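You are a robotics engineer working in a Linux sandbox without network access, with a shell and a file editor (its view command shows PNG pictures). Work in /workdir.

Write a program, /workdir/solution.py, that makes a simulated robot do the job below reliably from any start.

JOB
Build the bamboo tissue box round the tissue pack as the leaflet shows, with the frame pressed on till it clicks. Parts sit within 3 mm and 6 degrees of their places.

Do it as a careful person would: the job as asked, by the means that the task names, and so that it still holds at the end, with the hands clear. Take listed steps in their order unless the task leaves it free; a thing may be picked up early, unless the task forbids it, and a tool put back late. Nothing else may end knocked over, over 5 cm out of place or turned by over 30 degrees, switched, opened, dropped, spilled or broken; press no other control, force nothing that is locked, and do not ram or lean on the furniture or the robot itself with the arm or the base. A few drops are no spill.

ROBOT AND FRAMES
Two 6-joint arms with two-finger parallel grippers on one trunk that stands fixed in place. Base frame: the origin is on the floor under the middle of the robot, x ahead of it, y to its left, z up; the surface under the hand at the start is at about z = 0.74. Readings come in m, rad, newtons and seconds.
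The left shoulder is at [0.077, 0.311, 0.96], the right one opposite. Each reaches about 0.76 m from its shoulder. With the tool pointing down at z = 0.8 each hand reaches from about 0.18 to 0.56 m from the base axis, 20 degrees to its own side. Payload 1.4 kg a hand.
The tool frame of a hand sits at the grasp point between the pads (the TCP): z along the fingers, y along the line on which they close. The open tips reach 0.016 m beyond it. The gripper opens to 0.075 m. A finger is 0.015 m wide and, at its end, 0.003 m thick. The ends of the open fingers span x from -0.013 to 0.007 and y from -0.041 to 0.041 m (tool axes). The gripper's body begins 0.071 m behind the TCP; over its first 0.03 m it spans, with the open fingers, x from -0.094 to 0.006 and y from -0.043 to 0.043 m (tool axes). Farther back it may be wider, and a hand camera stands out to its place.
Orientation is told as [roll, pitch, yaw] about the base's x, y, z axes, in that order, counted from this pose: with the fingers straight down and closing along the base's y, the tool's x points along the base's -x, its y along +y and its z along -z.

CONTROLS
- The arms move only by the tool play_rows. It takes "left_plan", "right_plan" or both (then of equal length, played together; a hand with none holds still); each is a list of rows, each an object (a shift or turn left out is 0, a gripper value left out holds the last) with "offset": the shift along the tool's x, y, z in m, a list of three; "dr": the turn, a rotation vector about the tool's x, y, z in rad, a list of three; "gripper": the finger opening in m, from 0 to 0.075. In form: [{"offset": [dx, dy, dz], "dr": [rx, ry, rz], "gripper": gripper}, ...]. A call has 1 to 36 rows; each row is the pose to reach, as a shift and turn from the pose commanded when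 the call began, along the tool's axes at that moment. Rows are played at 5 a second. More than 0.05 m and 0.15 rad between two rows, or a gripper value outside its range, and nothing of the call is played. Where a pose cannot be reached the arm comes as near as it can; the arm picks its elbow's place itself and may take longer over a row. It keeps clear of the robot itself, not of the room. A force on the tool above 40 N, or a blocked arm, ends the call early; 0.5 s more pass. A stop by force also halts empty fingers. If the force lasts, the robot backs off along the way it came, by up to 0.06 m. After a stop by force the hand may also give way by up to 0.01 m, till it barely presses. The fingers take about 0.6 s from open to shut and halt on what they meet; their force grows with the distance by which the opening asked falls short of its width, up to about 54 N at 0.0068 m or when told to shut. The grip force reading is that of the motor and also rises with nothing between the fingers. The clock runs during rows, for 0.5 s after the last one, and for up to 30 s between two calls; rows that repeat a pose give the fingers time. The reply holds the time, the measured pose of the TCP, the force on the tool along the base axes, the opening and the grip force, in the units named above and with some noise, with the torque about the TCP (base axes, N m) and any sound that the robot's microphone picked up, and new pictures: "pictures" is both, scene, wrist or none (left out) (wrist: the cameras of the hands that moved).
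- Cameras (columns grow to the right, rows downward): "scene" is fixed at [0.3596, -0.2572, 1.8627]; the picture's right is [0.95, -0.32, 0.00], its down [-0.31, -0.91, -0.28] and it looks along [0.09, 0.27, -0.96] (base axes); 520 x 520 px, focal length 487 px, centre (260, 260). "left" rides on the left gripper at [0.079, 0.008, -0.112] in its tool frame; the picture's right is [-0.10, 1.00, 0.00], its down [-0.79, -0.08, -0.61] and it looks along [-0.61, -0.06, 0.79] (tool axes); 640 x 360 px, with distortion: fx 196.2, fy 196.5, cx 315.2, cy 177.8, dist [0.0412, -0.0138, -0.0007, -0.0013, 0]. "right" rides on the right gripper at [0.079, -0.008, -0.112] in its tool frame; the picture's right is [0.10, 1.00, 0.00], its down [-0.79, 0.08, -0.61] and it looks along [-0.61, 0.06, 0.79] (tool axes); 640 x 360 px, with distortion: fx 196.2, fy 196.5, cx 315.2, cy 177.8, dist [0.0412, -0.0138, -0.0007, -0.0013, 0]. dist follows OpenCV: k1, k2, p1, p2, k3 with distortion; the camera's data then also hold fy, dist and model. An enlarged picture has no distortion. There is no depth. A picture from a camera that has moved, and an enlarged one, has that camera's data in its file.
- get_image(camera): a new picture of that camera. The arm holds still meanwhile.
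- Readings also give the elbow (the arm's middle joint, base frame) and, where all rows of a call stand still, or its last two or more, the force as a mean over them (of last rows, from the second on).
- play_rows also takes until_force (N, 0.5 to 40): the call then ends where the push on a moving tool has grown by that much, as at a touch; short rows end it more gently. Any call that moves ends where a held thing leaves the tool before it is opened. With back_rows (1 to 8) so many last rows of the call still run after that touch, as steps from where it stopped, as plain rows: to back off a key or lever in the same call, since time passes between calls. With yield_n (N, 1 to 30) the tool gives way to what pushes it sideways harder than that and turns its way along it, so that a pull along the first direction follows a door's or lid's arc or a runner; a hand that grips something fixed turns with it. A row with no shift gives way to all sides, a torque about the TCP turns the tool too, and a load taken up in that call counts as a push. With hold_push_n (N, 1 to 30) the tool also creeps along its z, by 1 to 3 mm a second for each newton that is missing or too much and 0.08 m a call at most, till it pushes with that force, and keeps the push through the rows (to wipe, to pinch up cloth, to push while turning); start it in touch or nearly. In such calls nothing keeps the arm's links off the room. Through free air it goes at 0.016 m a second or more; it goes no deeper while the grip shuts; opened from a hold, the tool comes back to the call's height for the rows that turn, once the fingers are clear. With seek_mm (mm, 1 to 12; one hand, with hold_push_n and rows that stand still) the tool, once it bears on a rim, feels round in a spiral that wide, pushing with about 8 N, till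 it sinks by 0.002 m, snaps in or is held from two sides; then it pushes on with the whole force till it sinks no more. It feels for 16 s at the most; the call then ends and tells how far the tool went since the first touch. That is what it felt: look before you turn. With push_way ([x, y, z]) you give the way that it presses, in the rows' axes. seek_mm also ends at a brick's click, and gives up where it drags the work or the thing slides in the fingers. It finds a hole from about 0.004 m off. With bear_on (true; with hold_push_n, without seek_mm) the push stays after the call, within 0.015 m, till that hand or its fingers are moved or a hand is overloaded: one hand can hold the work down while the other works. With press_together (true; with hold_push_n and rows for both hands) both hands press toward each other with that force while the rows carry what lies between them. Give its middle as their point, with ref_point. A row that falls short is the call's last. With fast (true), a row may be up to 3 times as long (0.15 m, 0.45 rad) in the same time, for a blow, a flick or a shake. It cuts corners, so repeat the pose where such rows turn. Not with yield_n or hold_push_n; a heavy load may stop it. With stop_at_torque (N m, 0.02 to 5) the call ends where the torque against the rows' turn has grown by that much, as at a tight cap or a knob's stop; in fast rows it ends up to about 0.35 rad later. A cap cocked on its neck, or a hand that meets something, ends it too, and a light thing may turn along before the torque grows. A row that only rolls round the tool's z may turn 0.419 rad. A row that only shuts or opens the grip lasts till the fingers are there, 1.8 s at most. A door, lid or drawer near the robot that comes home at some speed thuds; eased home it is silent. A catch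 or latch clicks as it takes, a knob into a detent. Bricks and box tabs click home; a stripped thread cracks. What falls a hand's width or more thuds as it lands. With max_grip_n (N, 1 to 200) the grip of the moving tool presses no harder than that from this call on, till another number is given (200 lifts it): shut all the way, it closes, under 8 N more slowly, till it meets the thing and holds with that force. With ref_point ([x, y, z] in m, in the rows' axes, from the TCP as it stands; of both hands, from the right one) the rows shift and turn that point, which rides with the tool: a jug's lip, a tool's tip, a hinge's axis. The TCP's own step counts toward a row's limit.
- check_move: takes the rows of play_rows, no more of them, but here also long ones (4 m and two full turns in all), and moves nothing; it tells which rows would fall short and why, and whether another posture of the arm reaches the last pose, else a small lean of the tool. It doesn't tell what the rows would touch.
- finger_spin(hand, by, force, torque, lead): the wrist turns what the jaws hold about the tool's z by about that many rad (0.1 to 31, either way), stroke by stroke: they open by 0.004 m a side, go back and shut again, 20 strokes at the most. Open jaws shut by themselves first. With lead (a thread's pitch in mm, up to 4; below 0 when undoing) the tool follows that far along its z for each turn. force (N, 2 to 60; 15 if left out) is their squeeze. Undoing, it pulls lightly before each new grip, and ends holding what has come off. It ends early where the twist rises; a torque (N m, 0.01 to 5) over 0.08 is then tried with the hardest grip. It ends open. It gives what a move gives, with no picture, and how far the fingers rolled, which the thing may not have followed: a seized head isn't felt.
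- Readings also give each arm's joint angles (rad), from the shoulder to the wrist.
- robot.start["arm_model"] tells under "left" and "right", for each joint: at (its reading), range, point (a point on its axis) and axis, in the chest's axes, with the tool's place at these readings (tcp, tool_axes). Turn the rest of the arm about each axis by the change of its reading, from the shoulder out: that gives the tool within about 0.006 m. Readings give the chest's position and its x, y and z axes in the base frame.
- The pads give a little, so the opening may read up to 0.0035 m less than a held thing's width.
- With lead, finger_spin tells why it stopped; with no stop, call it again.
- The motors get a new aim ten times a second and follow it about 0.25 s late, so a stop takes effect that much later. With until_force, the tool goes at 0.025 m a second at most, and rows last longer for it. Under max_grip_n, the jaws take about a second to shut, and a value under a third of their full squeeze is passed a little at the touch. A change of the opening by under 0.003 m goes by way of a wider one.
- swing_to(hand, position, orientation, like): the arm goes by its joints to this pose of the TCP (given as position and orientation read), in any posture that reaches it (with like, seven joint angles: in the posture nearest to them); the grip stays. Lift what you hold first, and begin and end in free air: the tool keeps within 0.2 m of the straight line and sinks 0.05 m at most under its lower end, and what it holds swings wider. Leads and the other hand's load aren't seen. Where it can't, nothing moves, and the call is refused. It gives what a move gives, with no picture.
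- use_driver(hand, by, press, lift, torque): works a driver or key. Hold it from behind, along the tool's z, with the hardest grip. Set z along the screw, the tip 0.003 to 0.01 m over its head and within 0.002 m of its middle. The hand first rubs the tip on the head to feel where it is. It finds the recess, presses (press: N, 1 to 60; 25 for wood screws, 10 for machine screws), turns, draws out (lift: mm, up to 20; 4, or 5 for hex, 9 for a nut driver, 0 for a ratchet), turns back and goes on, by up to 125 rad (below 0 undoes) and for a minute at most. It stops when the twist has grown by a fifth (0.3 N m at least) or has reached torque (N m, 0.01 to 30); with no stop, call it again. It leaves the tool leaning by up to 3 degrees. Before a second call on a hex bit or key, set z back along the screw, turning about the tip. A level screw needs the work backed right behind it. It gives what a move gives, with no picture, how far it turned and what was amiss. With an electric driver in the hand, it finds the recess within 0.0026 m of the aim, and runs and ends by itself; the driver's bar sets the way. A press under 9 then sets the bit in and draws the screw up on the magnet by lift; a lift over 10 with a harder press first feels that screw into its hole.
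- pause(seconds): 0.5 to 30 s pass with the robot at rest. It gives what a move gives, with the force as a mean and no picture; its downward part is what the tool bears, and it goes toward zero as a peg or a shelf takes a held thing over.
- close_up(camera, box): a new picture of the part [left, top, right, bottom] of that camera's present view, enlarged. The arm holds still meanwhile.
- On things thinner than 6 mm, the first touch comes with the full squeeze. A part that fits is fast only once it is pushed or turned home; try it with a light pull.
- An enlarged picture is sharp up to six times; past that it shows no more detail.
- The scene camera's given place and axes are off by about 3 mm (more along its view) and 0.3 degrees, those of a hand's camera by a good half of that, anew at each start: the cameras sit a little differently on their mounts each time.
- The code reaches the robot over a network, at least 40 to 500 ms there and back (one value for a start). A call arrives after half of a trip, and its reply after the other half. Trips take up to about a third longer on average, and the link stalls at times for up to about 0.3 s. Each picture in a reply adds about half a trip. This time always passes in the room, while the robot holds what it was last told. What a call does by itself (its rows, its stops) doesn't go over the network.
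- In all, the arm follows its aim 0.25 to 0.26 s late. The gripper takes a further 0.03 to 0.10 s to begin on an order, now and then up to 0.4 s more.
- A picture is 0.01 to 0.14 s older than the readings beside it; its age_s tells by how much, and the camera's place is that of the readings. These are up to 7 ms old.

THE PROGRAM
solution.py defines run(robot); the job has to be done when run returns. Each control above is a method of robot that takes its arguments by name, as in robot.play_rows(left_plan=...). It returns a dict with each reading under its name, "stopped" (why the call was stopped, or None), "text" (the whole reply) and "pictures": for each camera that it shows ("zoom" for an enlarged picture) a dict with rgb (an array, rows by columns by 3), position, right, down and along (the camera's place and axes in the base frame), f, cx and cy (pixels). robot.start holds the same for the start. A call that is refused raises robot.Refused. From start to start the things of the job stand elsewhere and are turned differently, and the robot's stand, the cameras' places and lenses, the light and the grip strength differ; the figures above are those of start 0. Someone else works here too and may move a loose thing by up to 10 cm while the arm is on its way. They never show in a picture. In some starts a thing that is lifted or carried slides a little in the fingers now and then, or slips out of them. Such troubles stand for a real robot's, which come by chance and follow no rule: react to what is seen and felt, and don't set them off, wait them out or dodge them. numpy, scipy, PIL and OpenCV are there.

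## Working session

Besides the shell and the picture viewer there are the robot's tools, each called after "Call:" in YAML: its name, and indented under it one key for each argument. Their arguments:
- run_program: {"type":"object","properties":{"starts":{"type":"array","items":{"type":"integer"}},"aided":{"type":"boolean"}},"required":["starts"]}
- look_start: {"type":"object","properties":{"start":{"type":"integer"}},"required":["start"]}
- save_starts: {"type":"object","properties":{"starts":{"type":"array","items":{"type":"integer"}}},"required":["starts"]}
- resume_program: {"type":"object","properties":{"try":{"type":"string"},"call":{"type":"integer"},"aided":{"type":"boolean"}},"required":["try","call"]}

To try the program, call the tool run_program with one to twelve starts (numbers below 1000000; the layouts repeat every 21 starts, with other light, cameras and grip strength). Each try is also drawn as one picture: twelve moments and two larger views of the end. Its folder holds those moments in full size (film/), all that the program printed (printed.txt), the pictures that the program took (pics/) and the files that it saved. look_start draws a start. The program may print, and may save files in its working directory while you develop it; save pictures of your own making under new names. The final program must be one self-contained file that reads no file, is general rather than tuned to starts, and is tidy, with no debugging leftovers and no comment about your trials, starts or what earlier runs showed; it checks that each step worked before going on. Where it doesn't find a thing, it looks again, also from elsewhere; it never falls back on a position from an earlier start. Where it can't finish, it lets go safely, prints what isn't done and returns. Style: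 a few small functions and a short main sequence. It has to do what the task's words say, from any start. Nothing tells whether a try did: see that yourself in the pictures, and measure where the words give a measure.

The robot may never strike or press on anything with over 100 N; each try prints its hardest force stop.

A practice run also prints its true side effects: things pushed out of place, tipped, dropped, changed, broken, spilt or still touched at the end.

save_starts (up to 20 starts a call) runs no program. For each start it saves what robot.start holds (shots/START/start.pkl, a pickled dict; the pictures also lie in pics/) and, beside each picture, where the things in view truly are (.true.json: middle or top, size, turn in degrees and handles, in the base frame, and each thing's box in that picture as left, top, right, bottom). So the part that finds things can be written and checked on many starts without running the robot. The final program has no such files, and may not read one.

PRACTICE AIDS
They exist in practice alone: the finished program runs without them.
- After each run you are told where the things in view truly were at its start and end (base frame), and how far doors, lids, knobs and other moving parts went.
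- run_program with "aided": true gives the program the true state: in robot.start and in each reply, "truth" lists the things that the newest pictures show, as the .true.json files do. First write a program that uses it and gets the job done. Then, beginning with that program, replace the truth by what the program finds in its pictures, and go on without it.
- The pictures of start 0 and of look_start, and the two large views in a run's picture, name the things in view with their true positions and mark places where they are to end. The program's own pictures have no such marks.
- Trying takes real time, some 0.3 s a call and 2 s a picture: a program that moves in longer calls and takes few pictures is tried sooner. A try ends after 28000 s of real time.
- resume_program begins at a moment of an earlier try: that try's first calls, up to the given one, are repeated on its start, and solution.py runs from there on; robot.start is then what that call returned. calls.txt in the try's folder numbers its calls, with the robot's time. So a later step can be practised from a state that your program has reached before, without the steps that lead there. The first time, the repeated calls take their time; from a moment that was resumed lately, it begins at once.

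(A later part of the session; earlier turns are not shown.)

```bash
cd /workdir && cat src/a_kin.py src/b_shapes.py
```

```text
import functools
import itertools
import math
from collections import namedtuple

import cv2
import numpy as np
from numpy.linalg import inv, norm
from scipy.spatial import ConvexHull
from scipy.spatial.transform import Rotation

# ---------------------------------------------------------------- poses

X, Y, Z = np.eye(3)
DOWN = np.diag([-1.0, 1.0, -1.0])


def rot(vector):
    return cv2.Rodrigues(np.asarray(vector, float))[0]


def rotvec(matrix):
    return Rotation.from_matrix(matrix[:3, :3]).as_rotvec()


def pose(position=(0, 0, 0), matrix=np.eye(3)):
    out = np.eye(4)
    out[:3, :3], out[:3, 3] = matrix, position
    return out


def flat(x, y, z, yaw=0.0):
    return pose((x, y, z), rot(Z * yaw))


def turned(t, quarters):
    return t @ flat(0, 0, 0, quarters * math.pi / 2)


def apply(t, points):
    return np.asarray(points, float) @ t[:3, :3].T + t[:3, 3]


def shifted(t, vector):
    return pose(t[:3, 3] + vector, t[:3, :3])


def gap_between(t, other):
    """The shift and the turn, along the base's axes, that take the other pose to this one."""
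    return np.r_[t[:3, 3] - other[:3, 3], rotvec(t[:3, :3] @ other[:3, :3].T)]


def nudged(t, twist):
    return pose(t[:3, 3] + twist[:3], rot(twist[3:]) @ t[:3, :3])


def between(start, end, pace, turn=0.12):
    """Evenly spaced poses after the start, up to the end."""
    twist = gap_between(end, start)
    count = max(1, math.ceil(norm(twist[:3]) / pace), math.ceil(norm(twist[3:]) / turn))
    return [nudged(start, twist * (k + 1) / count) for k in range(count)]


def yaw_of(t):
    return math.atan2(t[1, 0], t[0, 0])


def wrap(angle, period=2 * math.pi):
    return (angle + period / 2) % period - period / 2


# ---------------------------------------------------------------- arm kinematics

SIDE = {"left": 1.0, "right": -1.0}
SHOULDER = {hand: np.array([0.06, 0.3 * side, 0.96]) for hand, side in SIDE.items()}
UPPER, FORE, FORE_BEND = 0.264, math.hypot(0.245, 0.06), math.atan2(0.06, 0.245)
WRIST, HAND, HAND_OFFSET = 0.074, 0.1663, 0.044
Q_LOW = np.array([-2.583, -1.536, 0.035, -1.536, 0.035, -2.059])
Q_HIGH = np.array([3.019, 2.059, 3.054, 1.536, 3.107, 2.059])


def chain(hand, q):
    """Tool pose, and a point and the axis of each of the six joints."""
    s = SIDE[hand]
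    point, frame, points, axes = SHOULDER[hand], np.eye(3), [], []
    steps = ((-s * Z, 0, (0.02, 0, 0)), (Y, 0, (0, 0, UPPER)), (Y, 1, (0.245, 0, 0.06)),
             (Y, 1, (0, 0, -WRIST)), (s * X, 1, (0, 0, 0)), (s * Z, 0, (-HAND_OFFSET, 0, -HAND)))
    for angle, (axis, square, link) in zip(q, steps):
        points.append(point)
        axes.append(frame @ axis)
        frame = frame @ rot(axis * (angle - square * math.pi / 2))
        point = point + frame @ link
    return pose(point, frame @ DOWN), np.array(points), np.array(axes)


def forward(hand, q):
    return chain(hand, q)[0]


def inverse(hand, tool, short=0.0):
    """Joint angles for a tool pose, stretching the arm to no less than so short of full; and how much it has to spare."""
    s = SIDE[hand]
    wrist = tool[:3, 3] - HAND_OFFSET * tool[:3, 0] - HAND * tool[:3, 2] - SHOULDER[hand]
    heading = math.atan2(wrist[1], wrist[0])
    c, n = math.cos(heading), math.sin(heading)
    local = np.array([[c, n, 0], [-n, c, 0], [0, 0, 1]]) @ tool[:3, :3]
    pitch = math.atan2(-local[0, 2], -local[2, 2])
    lean = math.asin(min(1.0, max(-1.0, local[1, 2])))
    roll = yaw_of(rot(-X * lean) @ rot(-Y * pitch) @ local @ DOWN)
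    out = math.hypot(wrist[0], wrist[1]) - 0.02 + WRIST * math.sin(pitch)
    up = wrist[2] + WRIST * math.cos(pitch)
    span = math.hypot(out, up)
    cosine = (min(span, UPPER + FORE - short) ** 2 - UPPER ** 2 - FORE ** 2) / (2 * UPPER * FORE)
    bend = math.acos(min(1.0, max(-1.0, cosine)))
    q2 = math.atan2(out, up) - math.atan2(FORE * math.sin(bend), UPPER + FORE * math.cos(bend))
    q3 = bend + FORE_BEND
    q = np.array([-s * heading, q2, q3, wrap(pitch - q2 - q3 + math.pi), s * lean + math.pi / 2, s * roll])
    return q, UPPER + FORE - short - span


def twists(tool, points, axes):
    """How the tool shifts and turns for a turn about each of these axes."""
    return np.c_[np.cross(axes, tool[:3, 3] - points), axes]


def joint_shares(hand, q):
    """How the joints turn, damped near full stretch, to shift the tool along each axis."""
    rates = twists(*chain(hand, q))
    return np.linalg.solve(rates @ rates.T + 1e-4 * np.eye(6), rates[:, :3])


# ---------------------------------------------------------------- shapes of the kit (drawn in mm)

TABLE = 0.74
GREEN, WOOD, WHITE, GREY, BEYOND = range(5)


def rectangle(length, width, x=0.0, y=0.0):
    return np.array([(1, -1), (1, 1), (-1, 1), (-1, -1)]) * (length / 2, width / 2) + (x, y)


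def oval(length, width, x=0.0, y=0.0, sides=24):
    angles = np.arange(sides) * 2 * math.pi / sides
    return np.c_[np.cos(angles) * length / 2 + x, np.sin(angles) * width / 2 + y]


class Shape:
    """Points along the edges of a part, for finding it, and convex solids, for what it hides or hits."""

    def __init__(self, colour=WOOD):
        self.colour, self.solids, self.corners = colour, [], []
        self.edges = np.zeros((0, 14))

    def edge(self, start, end, face, other, smooth=False):
        start, end = np.array(start) / 1000, np.array(end) / 1000
        length = norm(end - start)
        count = max(1, round(length / (0.002 if length < 0.03 else 0.004)))
        points = start + np.outer((np.arange(count) + 0.5) / count, end - start)
        rest = np.r_[(end - start) / length, face, other, length / count, smooth]
        self.edges = np.vstack([self.edges, np.c_[points, np.tile(rest, (count, 1))]])
        return self

    def prism(self, outline, low, high, hole=False, top=True, foot=True, upright=True):
        after = np.roll(outline, -1, axis=0)
        along = after - outline
        normals = np.c_[along[:, 1], -along[:, 0], np.zeros(len(along))] / norm(along, axis=1)[:, None]
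        normals = -normals if hole else normals
        for a, b, normal, before in zip(outline, after, normals, np.roll(normals, 1, axis=0)):
            if top:
                self.edge((*a, high), (*b, high), normal, Z)
            if foot:
                self.edge((*a, low), (*b, low), normal, normal if hole else -Z)
            if upright and not hole:
                self.edge((*a, low), (*a, high), normal, before, smooth=normal @ before > 0.8)
        return self

    def hull(self, points):
        points = np.array(points) / 1000
        self.solids.append(np.unique(ConvexHull(points).equations.round(6), axis=0))
        self.corners.append(points)
        return self

    def solid(self, outline, low, high):
        return self.hull([(*p, z) for p in outline for z in (low, high)])

    def block(self, outline, low, high, **edges):
        return self.prism(outline, low, high, **edges).solid(outline, low, high)

    def ring(self, outer, inner, low, high):
        """Solids round an opening, both outlines having the same number of corners."""
        for k in range(len(outer)):
            self.solid([outer[k - 1], outer[k], inner[k], inner[k - 1]], low, high)
        return self


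CORNERS = np.array([(-64, -49), (64, -49), (64, 49), (-64, 49)])
STAND_PLACES, RACK_PLACES = (-82.5, -27.5, 27.5, 82.5), (-63, -21, 21, 63)


def make_board():
    shape = Shape().block(rectangle(150, 120), 0, 16)
    for x, y in CORNERS:
        shape.prism(rectangle(10.7, 10.7, x, y), 6, 16, hole=True, foot=False)
    for y in (-33, 33):
        shape.block(rectangle(70, 6, 0, y), 16, 22, foot=False)
    return shape


def make_post():
    """Origin under the shoulder; the grooves face +x and +y."""
    outline = np.array([(-10, -10), (10, -10), (10, -2.7), (5, -2.7), (5, 2.7), (10, 2.7), (10, 10), (2.7, 10),
                        (2.7, 5), (-2.7, 5), (-2.7, 10), (-10, 10)])
    shape = Shape().prism(outline, 0, 75, foot=False, upright=False).block(rectangle(20, 20), 0, 75, top=False)
    for side in (-2.7, 2.7):
        shape.edge((10, side, 0), (10, side, 75), X, X).edge((side, 10, 0), (side, 10, 75), Y, Y)
    shape.block(rectangle(10, 10), -10, 0, top=False)
    return shape.prism(oval(8, 8, sides=12), 75, 81, foot=False, top=False).solid(oval(8, 8, sides=6), 75, 83)


def make_stand():
    shape = Shape().block(rectangle(220, 50), 0, 18)
    for x in STAND_PLACES:
        shape.prism(rectangle(10.6, 10.6, x), 8, 18, hole=True, foot=False)
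    return shape


def make_rack():
    shape = Shape().block(rectangle(132, 160), 0, 20)
    for y in RACK_PLACES:
        shape.prism(rectangle(122, 5.6, 0, y), 6, 20, hole=True, foot=False)
    return shape


def make_slotted(length, width, low, high, slot):
    shape = Shape().prism(rectangle(length, width), low, high).prism(oval(*slot), 0, high, hole=True)
    outer = np.array([(1, 0), (1, 1), (0, 1), (-1, 1), (-1, 0), (-1, -1), (0, -1), (1, -1)]) * (length / 2, width / 2)
    return shape.ring(outer, oval(*slot, sides=8) * 1.05, low, high)


def make_pack():
    """It is rounded and green along its foot, so only its white silhouette and the oval on top are looked for."""
    def rounded(length, width):
        return np.array([corner - np.sign(corner) * cut for k, corner in enumerate(rectangle(length, width))
                         for cut in ((2, 0), (0, 2))[::(-1) ** k]])
    shape, waist, top = Shape(WHITE), rounded(104, 58), rounded(100, 54)
    along = np.roll(waist, -1, axis=0) - waist
    normals = np.c_[along[:, 1], -along[:, 0], np.zeros(8)] / norm(along, axis=1)[:, None]
    for k in range(8):
        (a, b), (c, d), normal = waist[[k - 1, k]], top[[k - 1, k]], normals[k - 1]
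        shape.edge((*c, 50), (*d, 50), Z, normal + Z, True).edge((*a, 48), (*b, 48), normal, normal + Z, True)
        shape.edge((*b, 2), (*b, 48), normal, normals[k], True)
        if abs(normal[0]) > 0.9:
            shape.edge((*a, 2), (*b, 2), normal, -Z, True)
    shape.prism(oval(62.4, 20.9), 50, 50, hole=True, foot=False)
    return shape.hull([(*p, z) for outline, z in ((top, 0), (waist, 2), (waist, 48), (top, 50)) for p in outline])


def make_frame():
    outer, inner = rectangle(150, 120), rectangle(108, 78)
    shape = Shape().prism(outer, 0, 12).prism(inner, 0, 12, hole=True).ring(outer, inner, 0, 12)
    for x, y in CORNERS:
        shape.prism(oval(9.7, 9.7, x, y, 12), 0, 12, hole=True, foot=False)
    return shape


SHAPES = {
    "board": make_board(), "post": make_post(), "stand": make_stand(), "rack": make_rack(), "frame": make_frame(),
    "short": Shape().block(rectangle(87, 4), 0, 74), "long": Shape().block(rectangle(117, 4), 0, 74),
    "pack": make_pack(),
    "plate": make_slotted(100, 56, 0, 10, (64, 28)), "lid": make_slotted(122, 92, 6, 14, (64, 28)),
}


TIP = 0.0156
FINGER = ((14.2, -5, 2.8), (-4, -20.6, 6), (-12, -31, 9), (-36, -62, 21), (-47, -96, 25), (-75, -96, 25))


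def make_finger(side):
    """From the finger's sections: how far along the tool, where its back edge lies, and how thick it is."""
    shape = Shape(GREY)
    for pair in zip(FINGER, FINGER[1:]):
        shape.hull([(x, side * y, z) for z, back, thick in pair for x in (6.5, back) for y in (0, thick)])
    (tip, back, thick), (root, wide, thicker) = FINGER[:2]
    rim = np.array([(wide, 0, root), (back, 0, tip), (6.5, 0, tip), (6.5, thick, tip), (6.5, thicker, root)]) * (1, side, 1)
    for start, end in zip(rim, rim[1:]):
        shape.edge(start, end, X, -Z)
    return shape


FINGERS = {side: make_finger(side) for side in (-1, 1)}
PALM = Shape(GREY).solid(rectangle(104, 88, -44), -88, -56).solid(oval(60, 60, -44, sides=8), -200, -88)


class Body:
    """A part at a pose; its base is the part that it stands in or on. One that has fallen may lie askew."""

    def __init__(self, kind, at, base=None, shape=None):
        self.kind, self.pose, self.base, self.shape = kind, at, base, shape or SHAPES[kind]
        self.fallen = False

    def solids(self):
        return [apply(self.pose, corners) for corners in self.shape.corners]

    def points(self):
        return np.vstack(self.solids())


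def gripper(tool, gap):
    fingers = [Body("finger", tool @ pose(Y * side * gap / 2), shape=FINGERS[side]) for side in (-1, 1)]
    return fingers + [Body("palm", tool, shape=PALM)]


def lattice(low, high, spacing):
    """Points on the faces of a box."""
    axes = [np.linspace(a, b, math.ceil((b - a) / spacing) + 1) for a, b in zip(low, high)]
    points = np.array(list(itertools.product(*axes)))
    return points[((points == low) | (points == high)).any(axis=1)] / 1000


def make_blade():
    heights, backs, thicknesses = np.array(FINGER[::-1]).T
    levels = (TIP * 1000, 8, 2, -4, -10, -16, -23, -30, -36, -42, -47, -58)
    return np.vstack([lattice((np.interp(z, heights, backs), 0, z), (6.5, np.interp(z, heights, thicknesses), z), 8) for z in levels])


BLADE = make_blade()
HOUSING = np.vstack([lattice((-95, -43, -110), (7, 43, -68), 15), lattice((-74, -30, -190), (-14, 30, -125), 15),
                     lattice((-5, -10, -128), (74, 10, -116), 15), lattice((74, -20, -132), (98, 20, -108), 15)])
LINK = 0.04 * np.array([(0, 0, -1)] + [(0.8 * math.cos(a), 0.8 * math.sin(a), -0.6) for a in np.arange(8) * math.pi / 4])


def blades(gap):
    """Points on the two fingers, in the tool's frame."""
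    return np.vstack([(BLADE + Y * gap / 2) * (1, side, 1) for side in (-1, 1)])
```

```bash
cd /workdir && cat src/e_arm.py
```

```text
# ---------------------------------------------------------------- an arm that learns where its hand truly is

CRUISE = TABLE + 0.128
PLATFORM = np.array([0.17, 0.48, 0.865])
WIDE_OPEN = 0.075
ERROR_SPREAD = np.r_[[0.025] * 3, [0.05] * 3, [0.012] * 3, 0.006, 0.015, 0.002, [0.002] * 3, [0.008] * 3]
MODEL_NOISE = np.diag([0.0013] * 3 + [0.006] * 3) ** 2
OUTERMOST = np.vstack([HOUSING, blades(WIDE_OPEN)])
OUTERMOST = OUTERMOST[ConvexHull(OUTERMOST).vertices]
STICKING = np.array([0.0007] * 3 + [0.002] * 3)
IN_HAND = np.array([0.0006, 0.0003, 0.0004, 0.006, 0.012, 0.006])
SLID, PUSHED = np.array([0.004, 0.0003, 0.004, 0.006, 0.06, 0.006]), np.array([0.012, 0.012, 0, 0, 0, 0.15])
PARKS = {"back": (0.01, 0.58, 0.97), "aside": (0.19, 0.67, 0.95), "laden": (0.29, 0.47, 0.93)}


def read_pose(reply, hand):
    return pose(reply[hand + "_position"], Rotation.from_euler("xyz", reply[hand + "_orientation"]).as_matrix() @ DOWN)


def tool_at(position, yaw=0.0, tilt=0.0, lean=0.0):
    """A tool pose from fingers-down: tilted about the closing line, leant across it, then turned."""
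    return pose(position, rot(Z * yaw) @ rot(X * lean) @ rot(-Y * tilt) @ DOWN)


class Arm:
    """Poses given to an arm are true ones; it converts them with a model of its errors fitted to its pictures."""

    def __init__(self, robot, bench, hand):
        self.robot, self.bench, self.hand = robot, bench, hand
        self.reading = self.command = read_pose(robot.start, hand)
        self.lens = robot.start["pictures"][hand]
        self.mount = inv(self.reading) @ camera_pose(self.lens)
        self.gap, self.force, self.heard = WIDE_OPEN, np.zeros(3), ""
        self.load, self.grasp, self.grip, self.first_grip = None, None, None, None
        self.lag, self.adrift, self.parked, self.view = np.zeros(6), True, None, None
        self.shots, self.residue, self.covariance = [], np.zeros(6), np.diag(ERROR_SPREAD ** 2)
        self.set_errors(np.zeros(len(ERROR_SPREAD)))

    # the model: offsets of the joints, a shift that the joints share, a lean of the shoulder, an offset of the tool

    def set_errors(self, errors):
        shoulder = pose(SHOULDER[self.hand])
        self.errors = errors
        self.root = shoulder @ pose(matrix=rot(errors[9:12])) @ inv(shoulder)
        self.end = nudged(np.eye(4), errors[12:])

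    def model(self, q):
        """The tool's pose at these readings, and how it changes with the errors."""
        shares = joint_shares(self.hand, q)
        tool, points, axes = chain(self.hand, q + self.errors[:6] + shares @ self.errors[6:9])
        tool = self.root @ tool @ self.end
        joints = twists(tool, apply(self.root, points), axes @ self.root[:3, :3].T)
        own_axes = np.kron(np.eye(2), tool[:3, :3].T)
        return tool, np.vstack([joints, shares.T @ joints, twists(tool, SHOULDER[self.hand], np.eye(3)), own_axes]).T

    def learn(self, reading, tool, noise):
        q = inverse(self.hand, reading)[0]
        self.shots.append((q, tool, inv(MODEL_NOISE + noise)))
        for _ in range(2):
            information, pull = np.diag(ERROR_SPREAD ** -2.0), -self.errors / ERROR_SPREAD ** 2
            for angles, seen, weight in self.shots:
                expected, rates = self.model(angles)
                information = information + rates.T @ weight @ rates
                pull = pull + rates.T @ weight @ gap_between(seen, expected)
            self.covariance = inv(information)
            self.set_errors(self.errors + self.covariance @ pull)
        self.residue = gap_between(tool, self.model(q)[0])

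    def true(self, reading):
        return nudged(self.model(inverse(self.hand, reading)[0])[0], self.residue)

    @property
    def tool(self):
        return self.true(self.reading)

    def joints(self, tool, rounds=0):
        """The readings for a tool pose, refined in rounds, and the room left: in rad at the joints' ends, in dm of reach."""
        bare, shift = inv(self.root) @ nudged(tool, -self.residue) @ inv(self.end), self.errors[6:9]
        out = tool[:3, 3] - SHOULDER[self.hand]
        gain = shift[:2] @ out[:2] / norm(out[:2])
        q, spare = inverse(self.hand, shifted(bare, -shift), abs(gain))
        q = q - self.errors[:6]
        for _ in range(rounds):
            q = inverse(self.hand, bare, abs(gain) - gain)[0] - self.errors[:6] - joint_shares(self.hand, q) @ shift
        return q, min((q - Q_LOW).min(), (Q_HIGH - q).min(), 10 * (spare - 0.001))

    def room(self, tool):
        """The room left at a pose; none if the hand would meet the platform or the arm's own foot."""
        q, room = self.joints(tool)
        if room < -0.02 or tool[0, 3] > 0.38:
            return room
        points = apply(forward(self.hand, q), OUTERMOST)
        foot = norm(points[:, :2] - SHOULDER[self.hand][:2], axis=1) < 0.09
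        return -1.0 if foot.any() or (np.abs(points) < PLATFORM).all(axis=1).any() else room

    # free space

    def fits(self, tool, gap, relief):
        """Whether the hand and the forearm keep clear of the things at this pose."""
        if not (relief.clears(apply(tool, blades(gap))) and relief.clears(apply(tool, HOUSING), wide=True)):
            return False
        elbow, wrist, hand = chain(self.hand, inverse(self.hand, tool)[0])[1][2:5]
        spine = np.vstack([np.linspace(wrist, hand, 4), np.linspace(wrist, (wrist + elbow) / 2, 6)])
        return relief.clears((spine[:, None] + LINK).reshape(-1, 3), wide=True)

    def within_reach(self, tool, room=0.03):
        """This pose, drawn toward the shoulder or away from it as far as needed."""
        inward = (SHOULDER[self.hand] - tool[:3, 3]) * (1, 1, 0)
        inward *= math.copysign(1 / norm(inward), norm(inward) - 0.38)
        return next((t for t in (shifted(tool, inward * d) for d in np.arange(0, 0.2, 0.005)) if self.room(t) > room), None)

    def way_up(self, tool, cargo):
        """Poses that raise the hand, and these points riding with it, above everything on the table."""
        rise = CRUISE - apply(tool, np.vstack([OUTERMOST, cargo]))[:, 2].min()
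        poses = [tool]
        for _ in range(math.ceil(rise / 0.015)):
            poses.append(self.within_reach(shifted(poses[-1], Z * 0.015), 0.0))
            if poses[-1] is None:
                return None
        return poses

    def cargo(self):
        return apply(self.grip, np.vstack(self.load.shape.corners)) if self.load else np.zeros((0, 3))

    # moving

    def note(self, reply):
        self.reading, self.gap = read_pose(reply, self.hand), reply[self.hand + "_finger_gap"]
        self.force = np.array(reply.get(self.hand + "_mean force", reply[self.hand + "_force"]))
        self.heard += " ".join(line for line in reply["text"].splitlines() if line.startswith("heard"))
        if self.load:
            self.load.pose = self.tool @ self.grip
        return reply

    def closed_on(self, grasp):
        return max(0.001, grasp.width - 0.006) < self.gap < grasp.width + 0.004

    def check_hold(self):
        if self.load and not self.closed_on(self.grasp):
            body, self.load = self.load, None
            self.bench.drop(body)
            self.set_gap(self.grasp.gap)
            raise Trouble(f"the {body.kind} slipped out")

    def play(self, readings, gap=None, **options):
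        """Plays poses as they are read; tells why it stopped, if it did."""
        self.parked = None
        for first in range(0, len(readings), 36):
            way = [self.command] + readings[first:first + 36]
            steps = [inv(self.command) @ reading for reading in way[1:]]
            rows = [{"offset": step[:3, 3].tolist(), "dr": rotvec(step).tolist()} for step in steps]
            if gap is not None:
                rows[0]["gripper"] = float(gap)
            reply = self.note(self.robot.play_rows(**{self.hand + "_plan": rows}, **options))
            self.command = way[-1]
            if "is now the measured one" in reply["text"]:
                self.command, self.adrift = self.reading, True
            elif reply["stopped"] or "out of reach" in reply["text"]:
                passed = [t for pair in zip(way, way[1:]) for t in between(*pair, 0.0005, 0.005)]
                self.command, self.adrift = min(passed, key=lambda t: norm(gap_between(t, self.reading) / STICKING)), True
            self.check_hold()
            if reply["stopped"]:
                return reply["stopped"]
        return None

    def follow(self, poses, pace=0.04, rest=0, gap=None, **options):
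        readings = [self.command]
        for tool in poses:
            q, room = self.joints(tool, 4)
            if room < -0.1:
                raise Trouble("the way is out of reach")
            readings += between(readings[-1], forward(self.hand, np.clip(q, Q_LOW, Q_HIGH)), pace, 0.14)
        return self.play(readings[1:] + readings[-1:] * rest, gap, **options)

    def line(self, goal, pace=0.02, **options):
        return self.follow(between(self.true(self.command), goal, pace), **options)

    def note_lag(self):
        """Notes, in free air, how far the hand hangs off its command, leaving out what is mere sticking."""
        lag = gap_between(self.true(self.command), self.tool)
        self.lag = lag - np.clip(lag, -STICKING, STICKING)

    def steer(self, goal, pace=0.004, **options):
        return self.line(nudged(goal, self.lag), pace, **options)

    def feel(self, goal, force):
        """Steers on till something holds the hand; a stop from which it gets on again was mere friction."""
        for _ in range(4):
            start = self.reading
            if not self.steer(goal, until_force=force):
                return True
            if norm(self.reading[:3, 3] - start[:3, 3]) < 0.002:
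                break
        return False

    def set_gap(self, gap, **options):
        self.play([self.command], gap, **options)

    def settle(self, reading):
        """Commands a pose outright, in free air, so that the command is known again."""
        angles = Rotation.from_matrix(reading[:3, :3] @ DOWN).as_euler("xyz")
        self.note(self.robot.swing_to(hand=self.hand, position=reading[:3, 3].tolist(), orientation=angles.tolist()))
        self.command, self.adrift = reading, False

    def travel(self, goal, gap=None):
        """Goes up, across above everything, and down to the goal."""
        cargo = self.cargo()
        up, down = self.way_up(self.true(self.command), cargo), self.way_up(goal, cargo)
        if not (up and down):
            raise Trouble("no way up")
        start, end = self.joints(up[-1], 4)[0], self.joints(down[-1], 4)[0]
        count = math.ceil((np.abs(end - start).max() + np.abs(end - start).sum()) / 0.24)
        across = [nudged(self.model(q)[0], self.residue) for q in np.linspace(start, end, count + 1)[1:-1]]
        across = [(self.way_up(tool, cargo) or [tool])[-1] for tool in across]
        rise, onward = up[2::2] + up[-1:], across + down[-1:] + down[-3:0:-2] + [goal, goal]
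        if gap is None or len(up) == 1:
            stopped = self.follow(rise + onward, gap=gap)
        else:
            stopped = self.follow(rise) or self.follow(onward, gap=gap)
        if stopped:
            raise Trouble(stopped)
        if self.adrift:
            self.settle(self.command)
        self.note_lag()

    def park(self, place="back"):
        position = np.array(PARKS["laden" if self.load else place]) * (1, SIDE[self.hand], 1)
        out = position - SHOULDER[self.hand]
        if self.parked != place:
            self.travel(tool_at(position, math.atan2(out[1], out[0])))
            self.parked = place

    # looking

    def overview(self):
        return self.picture(apply(self.tool @ self.mount, [Z]), 640)

    def picture(self, points, least=160):
        """An enlarged view of these points, taken at rest."""
        self.note(self.robot.pause(seconds=0.5))
        self.check_hold()
        local = apply(inv(self.tool @ self.mount), points)
        pixels = self.lens["f"] * local[:, :2] / np.maximum(local[:, 2:], 0.02) + (self.lens["cx"], self.lens["cy"])
        box = box_round(np.vstack([pixels - 20, pixels + 20]), np.array([640, 360]), least, 16 / 9)
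        picture = self.robot.close_up(camera=self.hand, box=box)["pictures"]["zoom"]
        self.given = inv(self.reading) @ camera_pose(picture)  # DEBUG
        return View(picture, self.tool @ self.mount)

    def find_fingers(self):
        """Finds where the camera sits on the hand, from the fingertips in its picture."""
        view = self.picture(apply(self.tool, [(0, -0.045, 0.01), (0, 0.045, 0.01)]), 150)
        hand = gripper(self.tool, WIDE_OPEN)
        fit = Fit(view, hand, [Freedom(hand, self.tool, (0.0025, 0.0025, 0.0025, 0, 0, 0))])
        print("fingers", self.hand, round(fit.support(*hand), 2), fit.amount * 2.5, mm(gap_between(self.given, self.mount)))  # DEBUG
        if fit.support(*hand) < 0.6:
            return False
        offset = inv(self.tool) @ fit.motions()[0] @ self.tool
        self.mount = inv(offset) @ self.mount
        self.shots = [(q, seen @ offset, weight) for q, seen, weight in self.shots]
        return True

    def fit(self, view, things, doubt, loose):
        """Fits the things and the part in hand; the first freedom stands for the error in the hand's own pose."""
        tool, held = self.tool, [self.load] if self.load else []
        freedoms = [Freedom(things, pose(tool[:3, 3]), doubt)]
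        freedoms += [Freedom(self.bench.group(body), body.pose, loose.get(body, slack(body))) for body in things]
        freedoms += [Freedom(held, tool, loose.get(body, IN_HAND)) for body in held]
        return Fit(view, things + held + gripper(tool, self.gap), freedoms)

    def look(self, *focus, loose=(), least=320):
        """Fits the things in view to a picture of the focus; tells whether each of the focus was found."""
        view = self.picture(np.vstack([body.points() for body in focus]), least)
        tool, rates, loose = self.tool, self.model(inverse(self.hand, self.reading)[0])[1], dict(loose)
        in_view = [body.base or body for body in self.bench.bodies if body in focus or view.inside(view.project(body.points()), -30).any()]
        things = [body for body in self.bench.without(self.load) if (body.base or body) in in_view]
        things.sort(key=lambda body: body.base is not None)
        doubt = np.linalg.cholesky(rates @ self.covariance @ rates.T + MODEL_NOISE)
        if self.load:
            self.load.pose = tool @ self.first_grip
        fit = self.fit(view, things, doubt, loose)
        for body in [body for body in focus if not body.base and not body.fallen and body not in loose]:
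            group, wider = self.bench.group(body), {**loose, body: SLID if body is self.load else PUSHED}
            if body is self.load or fit.support(*group) < 0.8:
                other = self.fit(view, things, doubt, wider)
                print("   wide", body.kind, round(fit.support(*group), 2), round(other.support(*group), 2), round(other.score - fit.score, 1), mm(gap_between(inv(tool) @ other.pose_of(body), inv(tool) @ body.pose)))  # DEBUG
                risen = body is self.load and other.pose_of(body)[2, 3] > fit.pose_of(body)[2, 3]
                if other.support(*group) > fit.support(*group) + 0.1 and other.score > fit.score + 3 and not risen:
                    print("SHIFTED", body.kind)  # DEBUG
                    fit, loose = other, wider
        record(self, fit, focus)  # DEBUG
        needed = [0.3 if body is self.load else 0.62 if loose.get(body) is PUSHED else 0.45 for body in focus]
        if any(fit.support(*self.bench.group(body)) < share for body, share in zip(focus, needed)):
            return False
        back = inv(fit.motions()[0])
        found = [body for body in things if body in focus or not body.base and fit.support(*self.bench.group(body)) > 0.45]
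        for body, at in [(body, back @ fit.pose_of(body)) for body in found]:
            self.bench.shift(body, at)
            if body.fallen and body in focus and np.abs(body.points() - apply(levelled(at), np.vstack(body.shape.corners))).max() < 0.005:
                body.pose, body.fallen = levelled(at), False
        if things:
            self.learn(self.reading, back @ tool, doubt @ inv(fit.information)[:6, :6] @ doubt.T)
        if self.load:
            self.grip = inv(tool) @ fit.pose_of(self.load)
            self.first_grip = self.grip if self.load in loose else self.first_grip
            self.load.pose = self.tool @ self.grip
        self.view, view.camera = view, self.tool @ self.mount
        return True

    def calibrate(self):
        """Looks at the nearest things in several postures."""
        shoulder, fingers = SHOULDER[self.hand], False
        things = self.bench.all("stand", "rack", "board", "frame") or self.bench.bodies
        things = sorted(things, key=lambda body: norm(body.pose[:3, 3] - shoulder))[:2]
        postures = ((0, 0, 0), (1.4, 0, 0), (1.2, 0.2, -0.4), (0, 0.4, 0), (-1.4, 0, 0), (0.3, 0, 0), (-0.6, 0.2, 0))
        for (roll, tilt, lean), thing in zip(postures, itertools.cycle(things)):
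            way = thing.pose[:3, 3] - shoulder
            tool = tool_at((0, 0, 0), math.atan2(way[1], way[0]) + roll * SIDE[self.hand], tilt, lean * SIDE[self.hand])
            camera = tool @ self.mount
            aim = camera[:3, 3] + camera[:3, 2] * (camera[2, 3] + 0.17) / -camera[2, 2]
            tool = self.within_reach(shifted(tool, thing.pose[:3, 3] - aim), 0.15)
            if tool is None:
                continue
            self.travel(tool, gap=WIDE_OPEN)
            fingers = fingers or self.find_fingers()
            self.look(thing, least=480)
            if fingers and len(self.shots) >= 5:
                return
        if len(self.shots) < 3:
            raise Trouble(f"the {self.hand} hand's camera does not find the kit")
```

```bash
cd /workdir && cat src/f_plan.py
```

```text
# ---------------------------------------------------------------- planning grasps and moves

Grasp = namedtuple("Grasp", "tool width gap cost")
Move = namedtuple("Move", "arm grasp place cost")
Pull = namedtuple("Pull", "arm tool stroke")

# For each hold: quarter turns, offset across the part, width there, opening, height of the tips, slides along it, cost.
HOLDS = {
    "board": [((0,), 0, 72, 75, 16, (0, 10, 20), 0)],
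    "pack": [((0,), 0, 58, 71, 22, (0, 17, 34), 0)],
    "post": [((0, 1), 0, 20, 34, 48, (0,), 0)],
    "plate": [((0,), 0, 56, 66, 1.5, (0, 15, 30), 0), ((0, 2), 21, 14, 30, 1.5, (0,), 0.2)],
    "short": [((0,), 0, 4, 16, 61, (0, 12, 24), 0)],
    "long": [((0,), 0, 4, 16, 61, (0, 18, 36), 0)],
    "frame": [((0, 2), 49.5, 21, 36, 1.5, (0, 16, 32), 0), ((1, 3), 64.5, 21, 36, 1.5, (0, 18), 0.2)],
    "lid": [((0, 2), 30, 32, 48, 7.5, (0,), 0), ((1, 3), 45, 32, 50, 7.5, (0,), 0.5)],
    "rack": [((0, 2), 72.9, 14.2, 16.5, 13.5, (0, 24, 48), 0)],
    "stand": [((0,), 0, 50, 66, 6, (0, 55, 100), 0)],
}
TILTS = (0, 0.2, 0.4, 0.55, 0.7, 0.8, 0.95, -0.2, -0.4)
HOOKS = ((0, 0), (0.3, 0), (0.55, 0), (0.75, 0), (0.6, 1.57), (0.6, -1.57), (0.8, 1.57), (0.8, -1.57), (0.92, 1.57),
         (0.92, -1.57), (1.02, 1.4), (1.02, -1.4), (1.1, 1.3), (1.1, -1.3))
HOLDERS = {"post": "stand", "short": "rack", "long": "rack"}
WORK_AREA = np.array([(0.19, -0.58), (0.9, 0.58)])
HANDIEST = np.array([0.3, 0.0])


def on_tips(point, tool, tips=blades(0.0)):
    """The tool, turned as it is, with the lowest edge of its shut fingers, or of other tips, at this point."""
    tips = tips @ tool[:3, :3].T
    lowest = tips[tips[:, 2] < tips[:, 2].min() + 0.0005]
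    return pose(point - np.r_[lowest[:, :2].mean(axis=0), lowest[:, 2].min()], tool[:3, :3])


@functools.cache
def grasps(kind):
    """The ways to hold a part, in its own frame."""
    out = []
    for quarters, offset, width, gap, height, slides, cost in HOLDS[kind]:
        for quarter, slide, flip, tilt in itertools.product(quarters, {s * d for d in slides for s in (-1, 1)}, (0, 1), TILTS):
            tool = tool_at((0, 0, 0), flip * math.pi, tilt)
            tool = shifted(pose((0, 0, on_tips(np.zeros(3), tool)[2, 3]), tool[:3, :3]), np.array([slide, offset, height]) / 1000)
            tool = shifted(tool, -tool[:3, 2] * (1, 1, 0) * (0.002 if kind == "post" else 0.009))
            out.append(Grasp(flat(0, 0, 0, quarter * math.pi / 2) @ tool, width / 1000, gap / 1000, cost + tilt ** 2 + abs(slide) / 80))
    return out


@functools.cache
def hull_points(kind):
    """Points all over the box round a part."""
    corners = np.vstack(SHAPES[kind].corners) * 1000
    return lattice(np.minimum(corners.min(axis=0), 0), corners.max(axis=0), 9)


def free_spot(kind, at, relief):
    points = apply(at, hull_points(kind))
    points[:, 2] = TABLE + 0.006
    return relief.clears(points, wide=True) and ((points[:, :2] > WORK_AREA[0]) & (points[:, :2] < WORK_AREA[1])).all()


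def accessible(arm, kind, at, grasp, relief):
    """Whether the arm can bring the part down to this pose from above, or take it up from there."""
    tool, cargo = at @ grasp.tool, apply(inv(grasp.tool), hull_points(kind))
    if not arm.fits(tool, grasp.gap, relief):
        return False
    way = arm.way_up(tool, cargo)
    if way is None:
        return False
    for lower, upper in zip(way, way[1:]):
        drawn_in = np.abs(upper - tool)[:2, 3].max() > 1e-6
        if drawn_in and not all(relief.clears(apply(t, cargo), wide=True) and arm.fits(t, grasp.gap, relief) for t in (lower, upper)):
            return False
    return True


def catches(body, way):
    """Points behind those top edges of a part by which it can be drawn this way, each with its distance from the edge."""
    edges = body.shape.edges
    edges = edges[(np.abs(edges[:, [5, 8]]).max(axis=1) < 0.01) & (edges[:, 11] > 0.5) & (edges[:, 2] > 0.005)][::2]
    points, normals = apply(body.pose, edges[:, :3]), edges[:, 6:9] @ body.pose[:3, :3].T
    askew = np.abs(np.cross(points - body.pose[:3, 3], way)[:, 2]) / 0.03 + 8 * (1 + normals @ way)
    return [(points[k] + normals[k] * back - Z * depth, back) for k in np.argsort(askew)[:(askew < 1.3).sum()]
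            for back, depth in ((0.008, 0.006), (0.014, 0.006), (0.019, 0.005))]


def distance(point):
    """How far a point lies from the nearer shoulder."""
    return min(norm(point[:2] - shoulder[:2]) for shoulder in SHOULDER.values())


def tightness(room):
    return 2.5 * max(0.0, 0.25 - room) if room > 0.035 else math.inf


class Planner:
    """Chooses arms, grasps and places from what the bench holds."""

    def __init__(self, bench, arms):
        self.bench, self.arms, self.site = bench, arms, flat(*HANDIEST, TABLE, math.pi / 4)

    def choose_site(self):
        """Finds the handiest place for the box that the stand and the rack leave free."""
        relief = Relief(self.bench.all(*HOLDERS.values()))
        relief.wide = grown(relief.wide, 0.02)
        shifts = sorted(itertools.product(np.arange(0, 0.13, 0.01), np.arange(-0.14, 0.15, 0.01)), key=norm)
        sites = (flat(*(HANDIEST + shift), TABLE, math.pi / 4) for shift in shifts)
        self.site = next((at for at in sites if free_spot("board", at, relief)), self.site)

    def on_site(self, body):
        relief = Relief([body])
        relief.wide = grown(relief.wide, 0.012)
        return not free_spot("board", self.site, relief)

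    def relief(self, body):
        return Relief(self.bench.without(*self.bench.group(body), *(arm.load for arm in self.arms)))

    def ranked(self, kind, at):
        """Each arm's grasps that are within its reach at this pose, the easiest first."""
        moves = [Move(arm, grasp, at, grasp.cost + tightness(arm.room(at @ grasp.tool))) for arm in self.arms for grasp in grasps(kind)]
        return sorted((move for move in moves if move.cost < math.inf), key=lambda move: move.cost)

    def takes(self, kind, at, relief):
        return (move for move in self.ranked(kind, at) if accessible(move.arm, kind, at, move.grasp, relief))

    def holds(self, body):
        """The grasp in which a part is held, or else those in which it can be taken."""
        held = [Move(arm, arm.grasp, None, 0.0) for arm in self.arms if arm.load is body]
        return held or list(self.takes(body.kind, body.pose, self.relief(body)))

    def carry(self, body, places, takes):
        """The easiest way to bring a part to one of these places in one grasp, or None."""
        relief = self.relief(body)
        moves = [take._replace(place=at, cost=take.cost + tightness(take.arm.room(at @ take.grasp.tool))) for take in takes for at in places]
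        moves = sorted((move for move in moves if move.cost < math.inf), key=lambda move: move.cost)
        return next((move for move in moves if accessible(move.arm, body.kind, move.place, move.grasp, relief)), None)

    def spots(self, body):
        """Free places in a part's holder or on the table, those that are handy for an arm first."""
        if body.kind in HOLDERS:
            holder, others = self.bench.all(HOLDERS[body.kind])[0], self.bench.without(body)
            homes = [part.pose for part in as_packed(holder.kind, holder.pose)[1:]]
            homes = [at for at in homes if all(norm(at[:3, 3] - other.pose[:3, 3]) > 0.015 for other in others)]
            return [turned(at, quarter) for at in homes for quarter in range(0, 4, 1 if body.kind == "post" else 2)]
        relief = Relief(self.bench.without(body))
        relief.wide = grown(relief.wide, 0.016)
        grid = itertools.product(np.arange(0.26, 0.56, 0.04), np.arange(-0.48, 0.5, 0.04), np.arange(12) * math.pi / 6)
        spots = [flat(x, y, TABLE, yaw) for x, y, yaw in grid if norm(self.site[:2, 3] - (x, y)) > 0.21]
        spots = [at for at in spots if free_spot(body.kind, at, relief)]
        return sorted(spots, key=lambda at: abs(distance(at[:3, 3]) - 0.38) + 0.3 * norm(at[:3, 3] - body.pose[:3, 3]))

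    def stage(self, body, places, limit, takes):
        """A move to a free spot from which the part can go on to one of these places at less than the given cost."""
        relief = self.relief(body)
        finals = [move for at in places for move in self.ranked(body.kind, at)
                  if move.cost < limit and accessible(move.arm, body.kind, at, move.grasp, relief)]
        for spot in self.spots(body)[:400] if takes and finals else ():
            onward = (m for m in finals if m.cost + tightness(m.arm.room(spot @ m.grasp.tool)) < limit)
            move = self.carry(body, [spot], takes[:12])
            if move and any(accessible(m.arm, body.kind, spot, m.grasp, relief) for m in onward):
                return move
        return None

    def slides(self, body):
        """Shifts over the table, toward the robot or sideways, that meet nothing."""
        relief = self.relief(body)
        for way in (rot(Z * k * math.pi / 12) @ X for k in range(5, 20)):
            shifts = (way * length for length in np.arange(0.015, 0.25, 0.015))
            yield from itertools.takewhile(lambda shift: free_spot(body.kind, shifted(body.pose, shift), relief), shifts)

    def nearer(self, body):
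        """Shifts of a part, or of its holder, that bring it within reach, short ones to easy grasps first."""
        group = self.bench.group(body.base or body)
        options = [(shift, self.ranked(body.kind, shifted(body.pose, shift))[:8]) for shift in self.slides(group[0])]
        for shift, moves in sorted((pair for pair in options if pair[1]), key=lambda pair: pair[1][0].cost + 5 * norm(pair[0])):
            relief = Relief(self.bench.without(*group) + [Body(b.kind, shifted(b.pose, shift)) for b in group if b is not body])
            if any(accessible(move.arm, body.kind, move.place, move.grasp, relief) for move in moves):
                yield shift

    def hook(self, body, stroke, laden):
        """A way to catch an edge of a part and draw it along, with shut fingers or what a laden arm holds; or None."""
        own, others, points = Relief([body]), self.relief(body), catches(body, stroke / norm(stroke))
        tips = apply(laden.grip, laden.load.shape.edges[:, :3]) if laden else blades(0.0)
        for (pitch, roll), arm, (point, back) in itertools.product(HOOKS, [laden] if laden else self.arms, points):
            out = body.pose[:3, 3] - SHOULDER[arm.hand]
            tool = on_tips(point, tool_at((0, 0, 0), math.atan2(out[1], out[0]), pitch) @ flat(0, 0, 0, roll), tips)
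            whole = stroke * (1 + back / norm(stroke))
            path = [shifted(tool, whole * share) for share in np.linspace(0, 1, 6)]
            if (all(arm.room(t) > 0.03 for t in path) and own.clears(apply(tool, tips)) and arm.way_up(tool, tips)
                    and all(arm.fits(t, 0.0, others) and others.clears(apply(t, tips)) for t in path)):
                return Pull(arm, tool, whole)
        return None

    def pull(self, body, laden=None):
        """The first stroke toward where a part can be grasped, else any stroke that brings it nearer, or None."""
        middle = body.pose[:3, 3]
        short = [shift for shift in self.slides(body) if norm(shift) < 0.07 and distance(middle + shift) < distance(middle) - 0.005]
        short.sort(key=lambda shift: distance(middle + shift))
        shifts = itertools.chain(itertools.islice(self.nearer(body), 20), short)
        return next(filter(None, (self.hook(body, shift * min(1.0, 0.08 / norm(shift)), laden) for shift in shifts)), None)

    def tow(self, holder, shifts):
        """A move that slides a stand or a rack by the first of these shifts that an arm can manage, or None."""
        takes, relief = list(self.takes(holder.kind, holder.pose, Relief(self.bench.without(holder)))), self.relief(holder)
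        for shift in shifts if takes else ():
            way = between(holder.pose, shifted(holder.pose, shift), 0.02)
            move = self.carry(holder, way[-1:], takes)
            if move and all(move.arm.fits(at @ move.grasp.tool, move.grasp.gap, relief) for at in way):
                return move
        return None
```

```bash
cd /workdir && cat src/g_steps.py
```

```text
# ---------------------------------------------------------------- handling one part

SQUEEZE = {"pack": 20}
SETTLED = (0.002, 0.002, 0.002, 0.02, 0.02, 0.04)

# For each seat, in mm: its depth, how far a try pushes past its rim, how near to its bottom a part may be let go,
# and the play along and across the part.
Seat = namedtuple("Seat", "depth probe home along across")
FREE = 9
SEATS = {"pack": Seat(6, 7, 3, FREE, 1.5), "post": Seat(10, 7, 5, 1.1, 1.1), "plate": Seat(0, 2, 5, FREE, FREE),
         "short": Seat(75, 5.5, 8, 2, 0.6), "long": Seat(75, 5.5, 8, 2, 0.6), "frame": Seat(8, 5, 7, 1.5, 1.5),
         "lid": Seat(6, 6, 3, 2, 2)}


def entry_height(kind, base):
    """How far above its place a part is clear of all that guides it."""
    return 0.0 if base is None else 0.014 if base.kind == "rack" else SEATS[kind].depth / 1000


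def unguided(kind):
    """Whether nothing but the aim sets a part along, and across, its seat."""
    return np.array([SEATS[kind].along, SEATS[kind].across]) == FREE


def above(arm, tool, height):
    raised = arm.within_reach(shifted(tool, Z * height), 0.01)
    if raised is None:
        raise Trouble("no room above")
    return raised


def must_see(arm, *bodies, **options):
    if not arm.look(*bodies, **options):
        raise Trouble(f"the {bodies[0].kind} is not where it was")


def hover(arm, body, hold, gap):
    """Brings the hand over a pose on a part, looking at it from high up and again from near."""
    for least in (400, 320):
        way, others = arm.way_up(body.pose @ hold, arm.cargo()), Relief(arm.bench.without(arm.load, *arm.bench.group(body)))
        if way is None or arm.room(way[0]) < 0 or not arm.fits(way[0], gap, others):
            raise Trouble(f"the {body.kind} has been moved")
        if least == 400:
            arm.travel(way[-1], gap=gap)
            must_see(arm, body.base or body, least=least)
        else:
            arm.follow(way[:1:-1] or way[-1:], pace=0.02, rest=1)
            arm.note_lag()
            must_see(arm, body, least=least)


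def descend(arm, body, hold):
    """Lowers the fingers round a part; if one of them lands on it, they try again a little to either side."""
    for aside in (0, 0.001, -0.001, 0.002, -0.002):
        goal = body.pose @ hold @ pose(Y * aside)
        arm.steer(above(arm, goal, 0.011 if aside else 0.024))
        arm.feel(goal, 12)
        miss = gap_between(arm.tool, goal)
        print("   at", mm(miss), body.kind, aside)  # DEBUG
        if miss[2] < 0.0032:
            return
        arm.steer(above(arm, goal, miss[2] + 0.006))
        if miss[2] > 0.009:
            break
    raise Trouble(f"the fingers met something above the {body.kind}")


def check_grooves(arm, post):
    found = find_grooves(arm.view, post, arm.bench.without(post) + gripper(arm.tool, arm.gap))
    if abs(wrap(yaw_of(found) - yaw_of(post.pose))) > 1:
        post.pose = found
        raise Trouble("the post faces another way")


def grip(arm, body, grasp):
    hover(arm, body, grasp.tool, grasp.gap)
    if body.kind == "post":
        check_grooves(arm, body)
    descend(arm, body, grasp.tool)
    arm.set_gap(0.0, max_grip_n=SQUEEZE.get(body.kind, 200))
    if not arm.closed_on(grasp):
        arm.set_gap(grasp.gap)
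        raise Trouble(f"the fingers did not close on the {body.kind}")
    arm.grasp = grasp


def pick(body, move):
    arm, lift = move.arm, entry_height(body.kind, body.base) + 0.008
    grip(arm, body, move.grasp)
    miss = gap_between(inv(arm.tool) @ body.pose @ move.grasp.tool, np.eye(4)) * (1, 0, 1, 0, 1, 0)
    arm.grip = arm.first_grip = nudged(np.eye(4), miss) @ inv(move.grasp.tool)
    arm.load, body.base, body.fallen = body, None, False
    arm.line(shifted(arm.true(arm.command), Z * lift), pace=0.005)
    arm.look(body)


def release(arm):
    arm.load = None
    arm.set_gap(arm.grasp.gap)
    arm.line(above(arm, arm.tool, 0.03), pace=0.01)


def set_down(arm, place):
    body = arm.load
    arm.travel(above(arm, place @ inv(arm.grip), 0.015))
    arm.look(body)
    arm.feel(shifted(place, -Z * 0.002) @ inv(arm.grip), 8)
    if body.points()[:, 2].min() > TABLE + 0.005 + 0.006 * (body.kind == "lid"):
        raise Trouble(f"something lies under the {body.kind}")
    release(arm)
    body.pose = levelled(body.pose)
    must_see(arm, body, loose={body: PUSHED / 4})


class Search:
    """Guesses at how far a seat lies off the aim (along, across, turned), weighed by the tries that missed it."""

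    def __init__(self, kind):
        half, seat = np.vstack(SHAPES[kind].corners).max(axis=0), SEATS[kind]
        rows = [(1000 / seat.along * np.array([1, 0, s * half[1]]), 1000 / seat.across * np.array([0, 1, s * half[0]])) for s in (-1, 1)]
        self.play = np.vstack(rows)
        self.guesses = np.random.default_rng(0).standard_t(3, (800, 3)) * (0.0005, 0.0005, 0.005)
        self.guesses[0], self.weights = 0, np.ones(800)

    def fits(self, offset):
        return np.abs((self.guesses - offset) @ self.play.T).max(axis=1) < 1

    def best(self):
        if (self.weights == 1).all():
            return np.zeros(3)
        return max(self.guesses, key=lambda guess: self.weights @ self.fits(guess) - norm(guess[:2]) * 1000)

    def missed(self, offset):
        self.weights *= np.where(self.fits(offset), 0.15, 0.99)


def lower_in(arm, base, place):
    """Tries about a seat till the part in hand sinks into it."""
    body, search, trim = arm.load, Search(arm.load.kind), np.zeros(3)
    entry = entry_height(body.kind, base)
    foot = np.vstack(body.shape.corners) * (1, 1, 0)

    def goal(height, offset=(0, 0, 0)):
        return base.pose @ place @ flat(offset[0], offset[1], height, offset[2]) @ inv(arm.grip)

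    def miss():
        return gap_between(inv(base.pose @ place) @ body.pose, np.eye(4))[[0, 1, 5]]

    def sinks(height, offset, **options):
        arm.steer(goal(height, offset), **options)
        top = apply(inv(base.pose @ place) @ body.pose, foot)[:, 2].max()
        print("   down", round(height * 1000), "top", round(top * 1000, 1), "off", mm(np.r_[offset[:2], 0, 0, 0, offset[2]])[[0, 1, 5]], mm(gap_between(inv(base.pose @ place) @ body.pose, np.eye(4))), arm.force)  # DEBUG
        return top < max(height + 0.003, SEATS[body.kind].home / 1000)

    arm.travel(above(arm, goal(entry), 0.025))
    must_see(arm, base, body)
    for attempt in range(12):
        arm.steer(goal(entry + 0.005))
        arm.note_lag()
        if attempt % 3 == 0:
            must_see(arm, base, body)
        offset = search.best() + trim
        arm.steer(goal(entry + 0.002, offset))
        tried = miss()
        print("   tried", mm(np.r_[tried[:2], 0, 0, 0, tried[2]])[[0, 1, 5]], "grip", mm(gap_between(arm.grip, inv(arm.grasp.tool))))  # DEBUG
        if sinks(entry - SEATS[body.kind].probe / 1000, offset) and sinks(-0.002, offset, until_force=15):
            off = miss()[:2] * unguided(body.kind)
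            if norm(off) < 0.001 + 0.0001 * attempt:
                return
            trim[:2] -= 0.7 * off
        else:
            search.missed(tried)
        arm.steer(goal(entry + 0.005, offset))
        if arm.adrift:
            arm.settle(arm.command)
    raise Trouble(f"the {body.kind} does not go in")


def sits_well(arm, body, place):
    """Looks at a part that has been let go, if need be from farther up too."""
    base, leeway = body.base, 0.002 if unguided(body.kind).any() else 0.003
    for rise in (0, 0.03):
        if rise:
            arm.line(above(arm, arm.tool, rise), pace=0.01)
        body.pose = base.pose @ place
        seen = arm.look(base, body, loose={body: SETTLED})
        miss = gap_between(inv(base.pose) @ body.pose, place)
        print("SEATED", body.kind, seen, mm(miss))  # DEBUG
        if seen and norm(miss[:2]) < leeway and abs(miss[2]) < min(SEATS[body.kind].home, 5) / 1000 and norm(miss[3:]) < 0.06:
            body.pose = base.pose @ place
            return True
    return False


def seat(arm, at, base):
    body, place = arm.load, inv(base.pose) @ at
    lower_in(arm, base, place)
    release(arm)
    body.base = base
    if not sits_well(arm, body, place) and body.kind != "frame":
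        body.pose, body.base, body.fallen = levelled(body.pose, max(body.pose[2, 3], TABLE + place[2, 3])), None, True
        raise Trouble(f"the {body.kind} does not sit in its place")


def drag(body, pull):
    arm, hold = pull.arm, inv(body.pose) @ pull.tool
    hover(arm, body, hold, 0.0)
    descend(arm, body, hold)
    start = shifted(body.pose @ hold, -Z * 0.005)
    arm.steer(start)
    arm.feel(shifted(start, pull.stroke), 20)
    arm.line(above(arm, arm.tool, 0.03), pace=0.01)
    body.pose = shifted(body.pose, pull.stroke * (1 - 0.012 / norm(pull.stroke)))
    must_see(arm, body, loose={body: PUSHED}, least=480)


def tow(holder, move):
    arm, shift = move.arm, move.place[:3, 3] - holder.pose[:3, 3]
    grip(arm, holder, move.grasp)
    start = arm.tool
    arm.feel(shifted(holder.pose @ move.grasp.tool, shift), 18)
    arm.bench.shift(holder, shifted(holder.pose, gap_between(arm.tool, start)[:3] * (1, 1, 0)))
    release(arm)
    must_see(arm, holder, loose={holder: PUSHED / 4}, least=400)


def let_go(arm):
    """Lowers what the hand holds till it rests on something, and opens."""
    body = arm.load
    arm.feel(shifted(arm.tool, Z * (TABLE - body.points()[:, 2].min())), 8)
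    release(arm)
    arm.bench.drop(body)


def press(arm, body, hold):
    """Presses on a part with shut fingertips; the soft arm turns the depth of the command into force."""
    hover(arm, body, hold, 0.0)
    arm.steer(shifted(body.pose @ hold, Z * 0.004))
    arm.steer(shifted(body.pose @ hold, -Z * 0.015), pace=0.002, rest=2)
    arm.line(above(arm, body.pose @ hold, 0.02))
```

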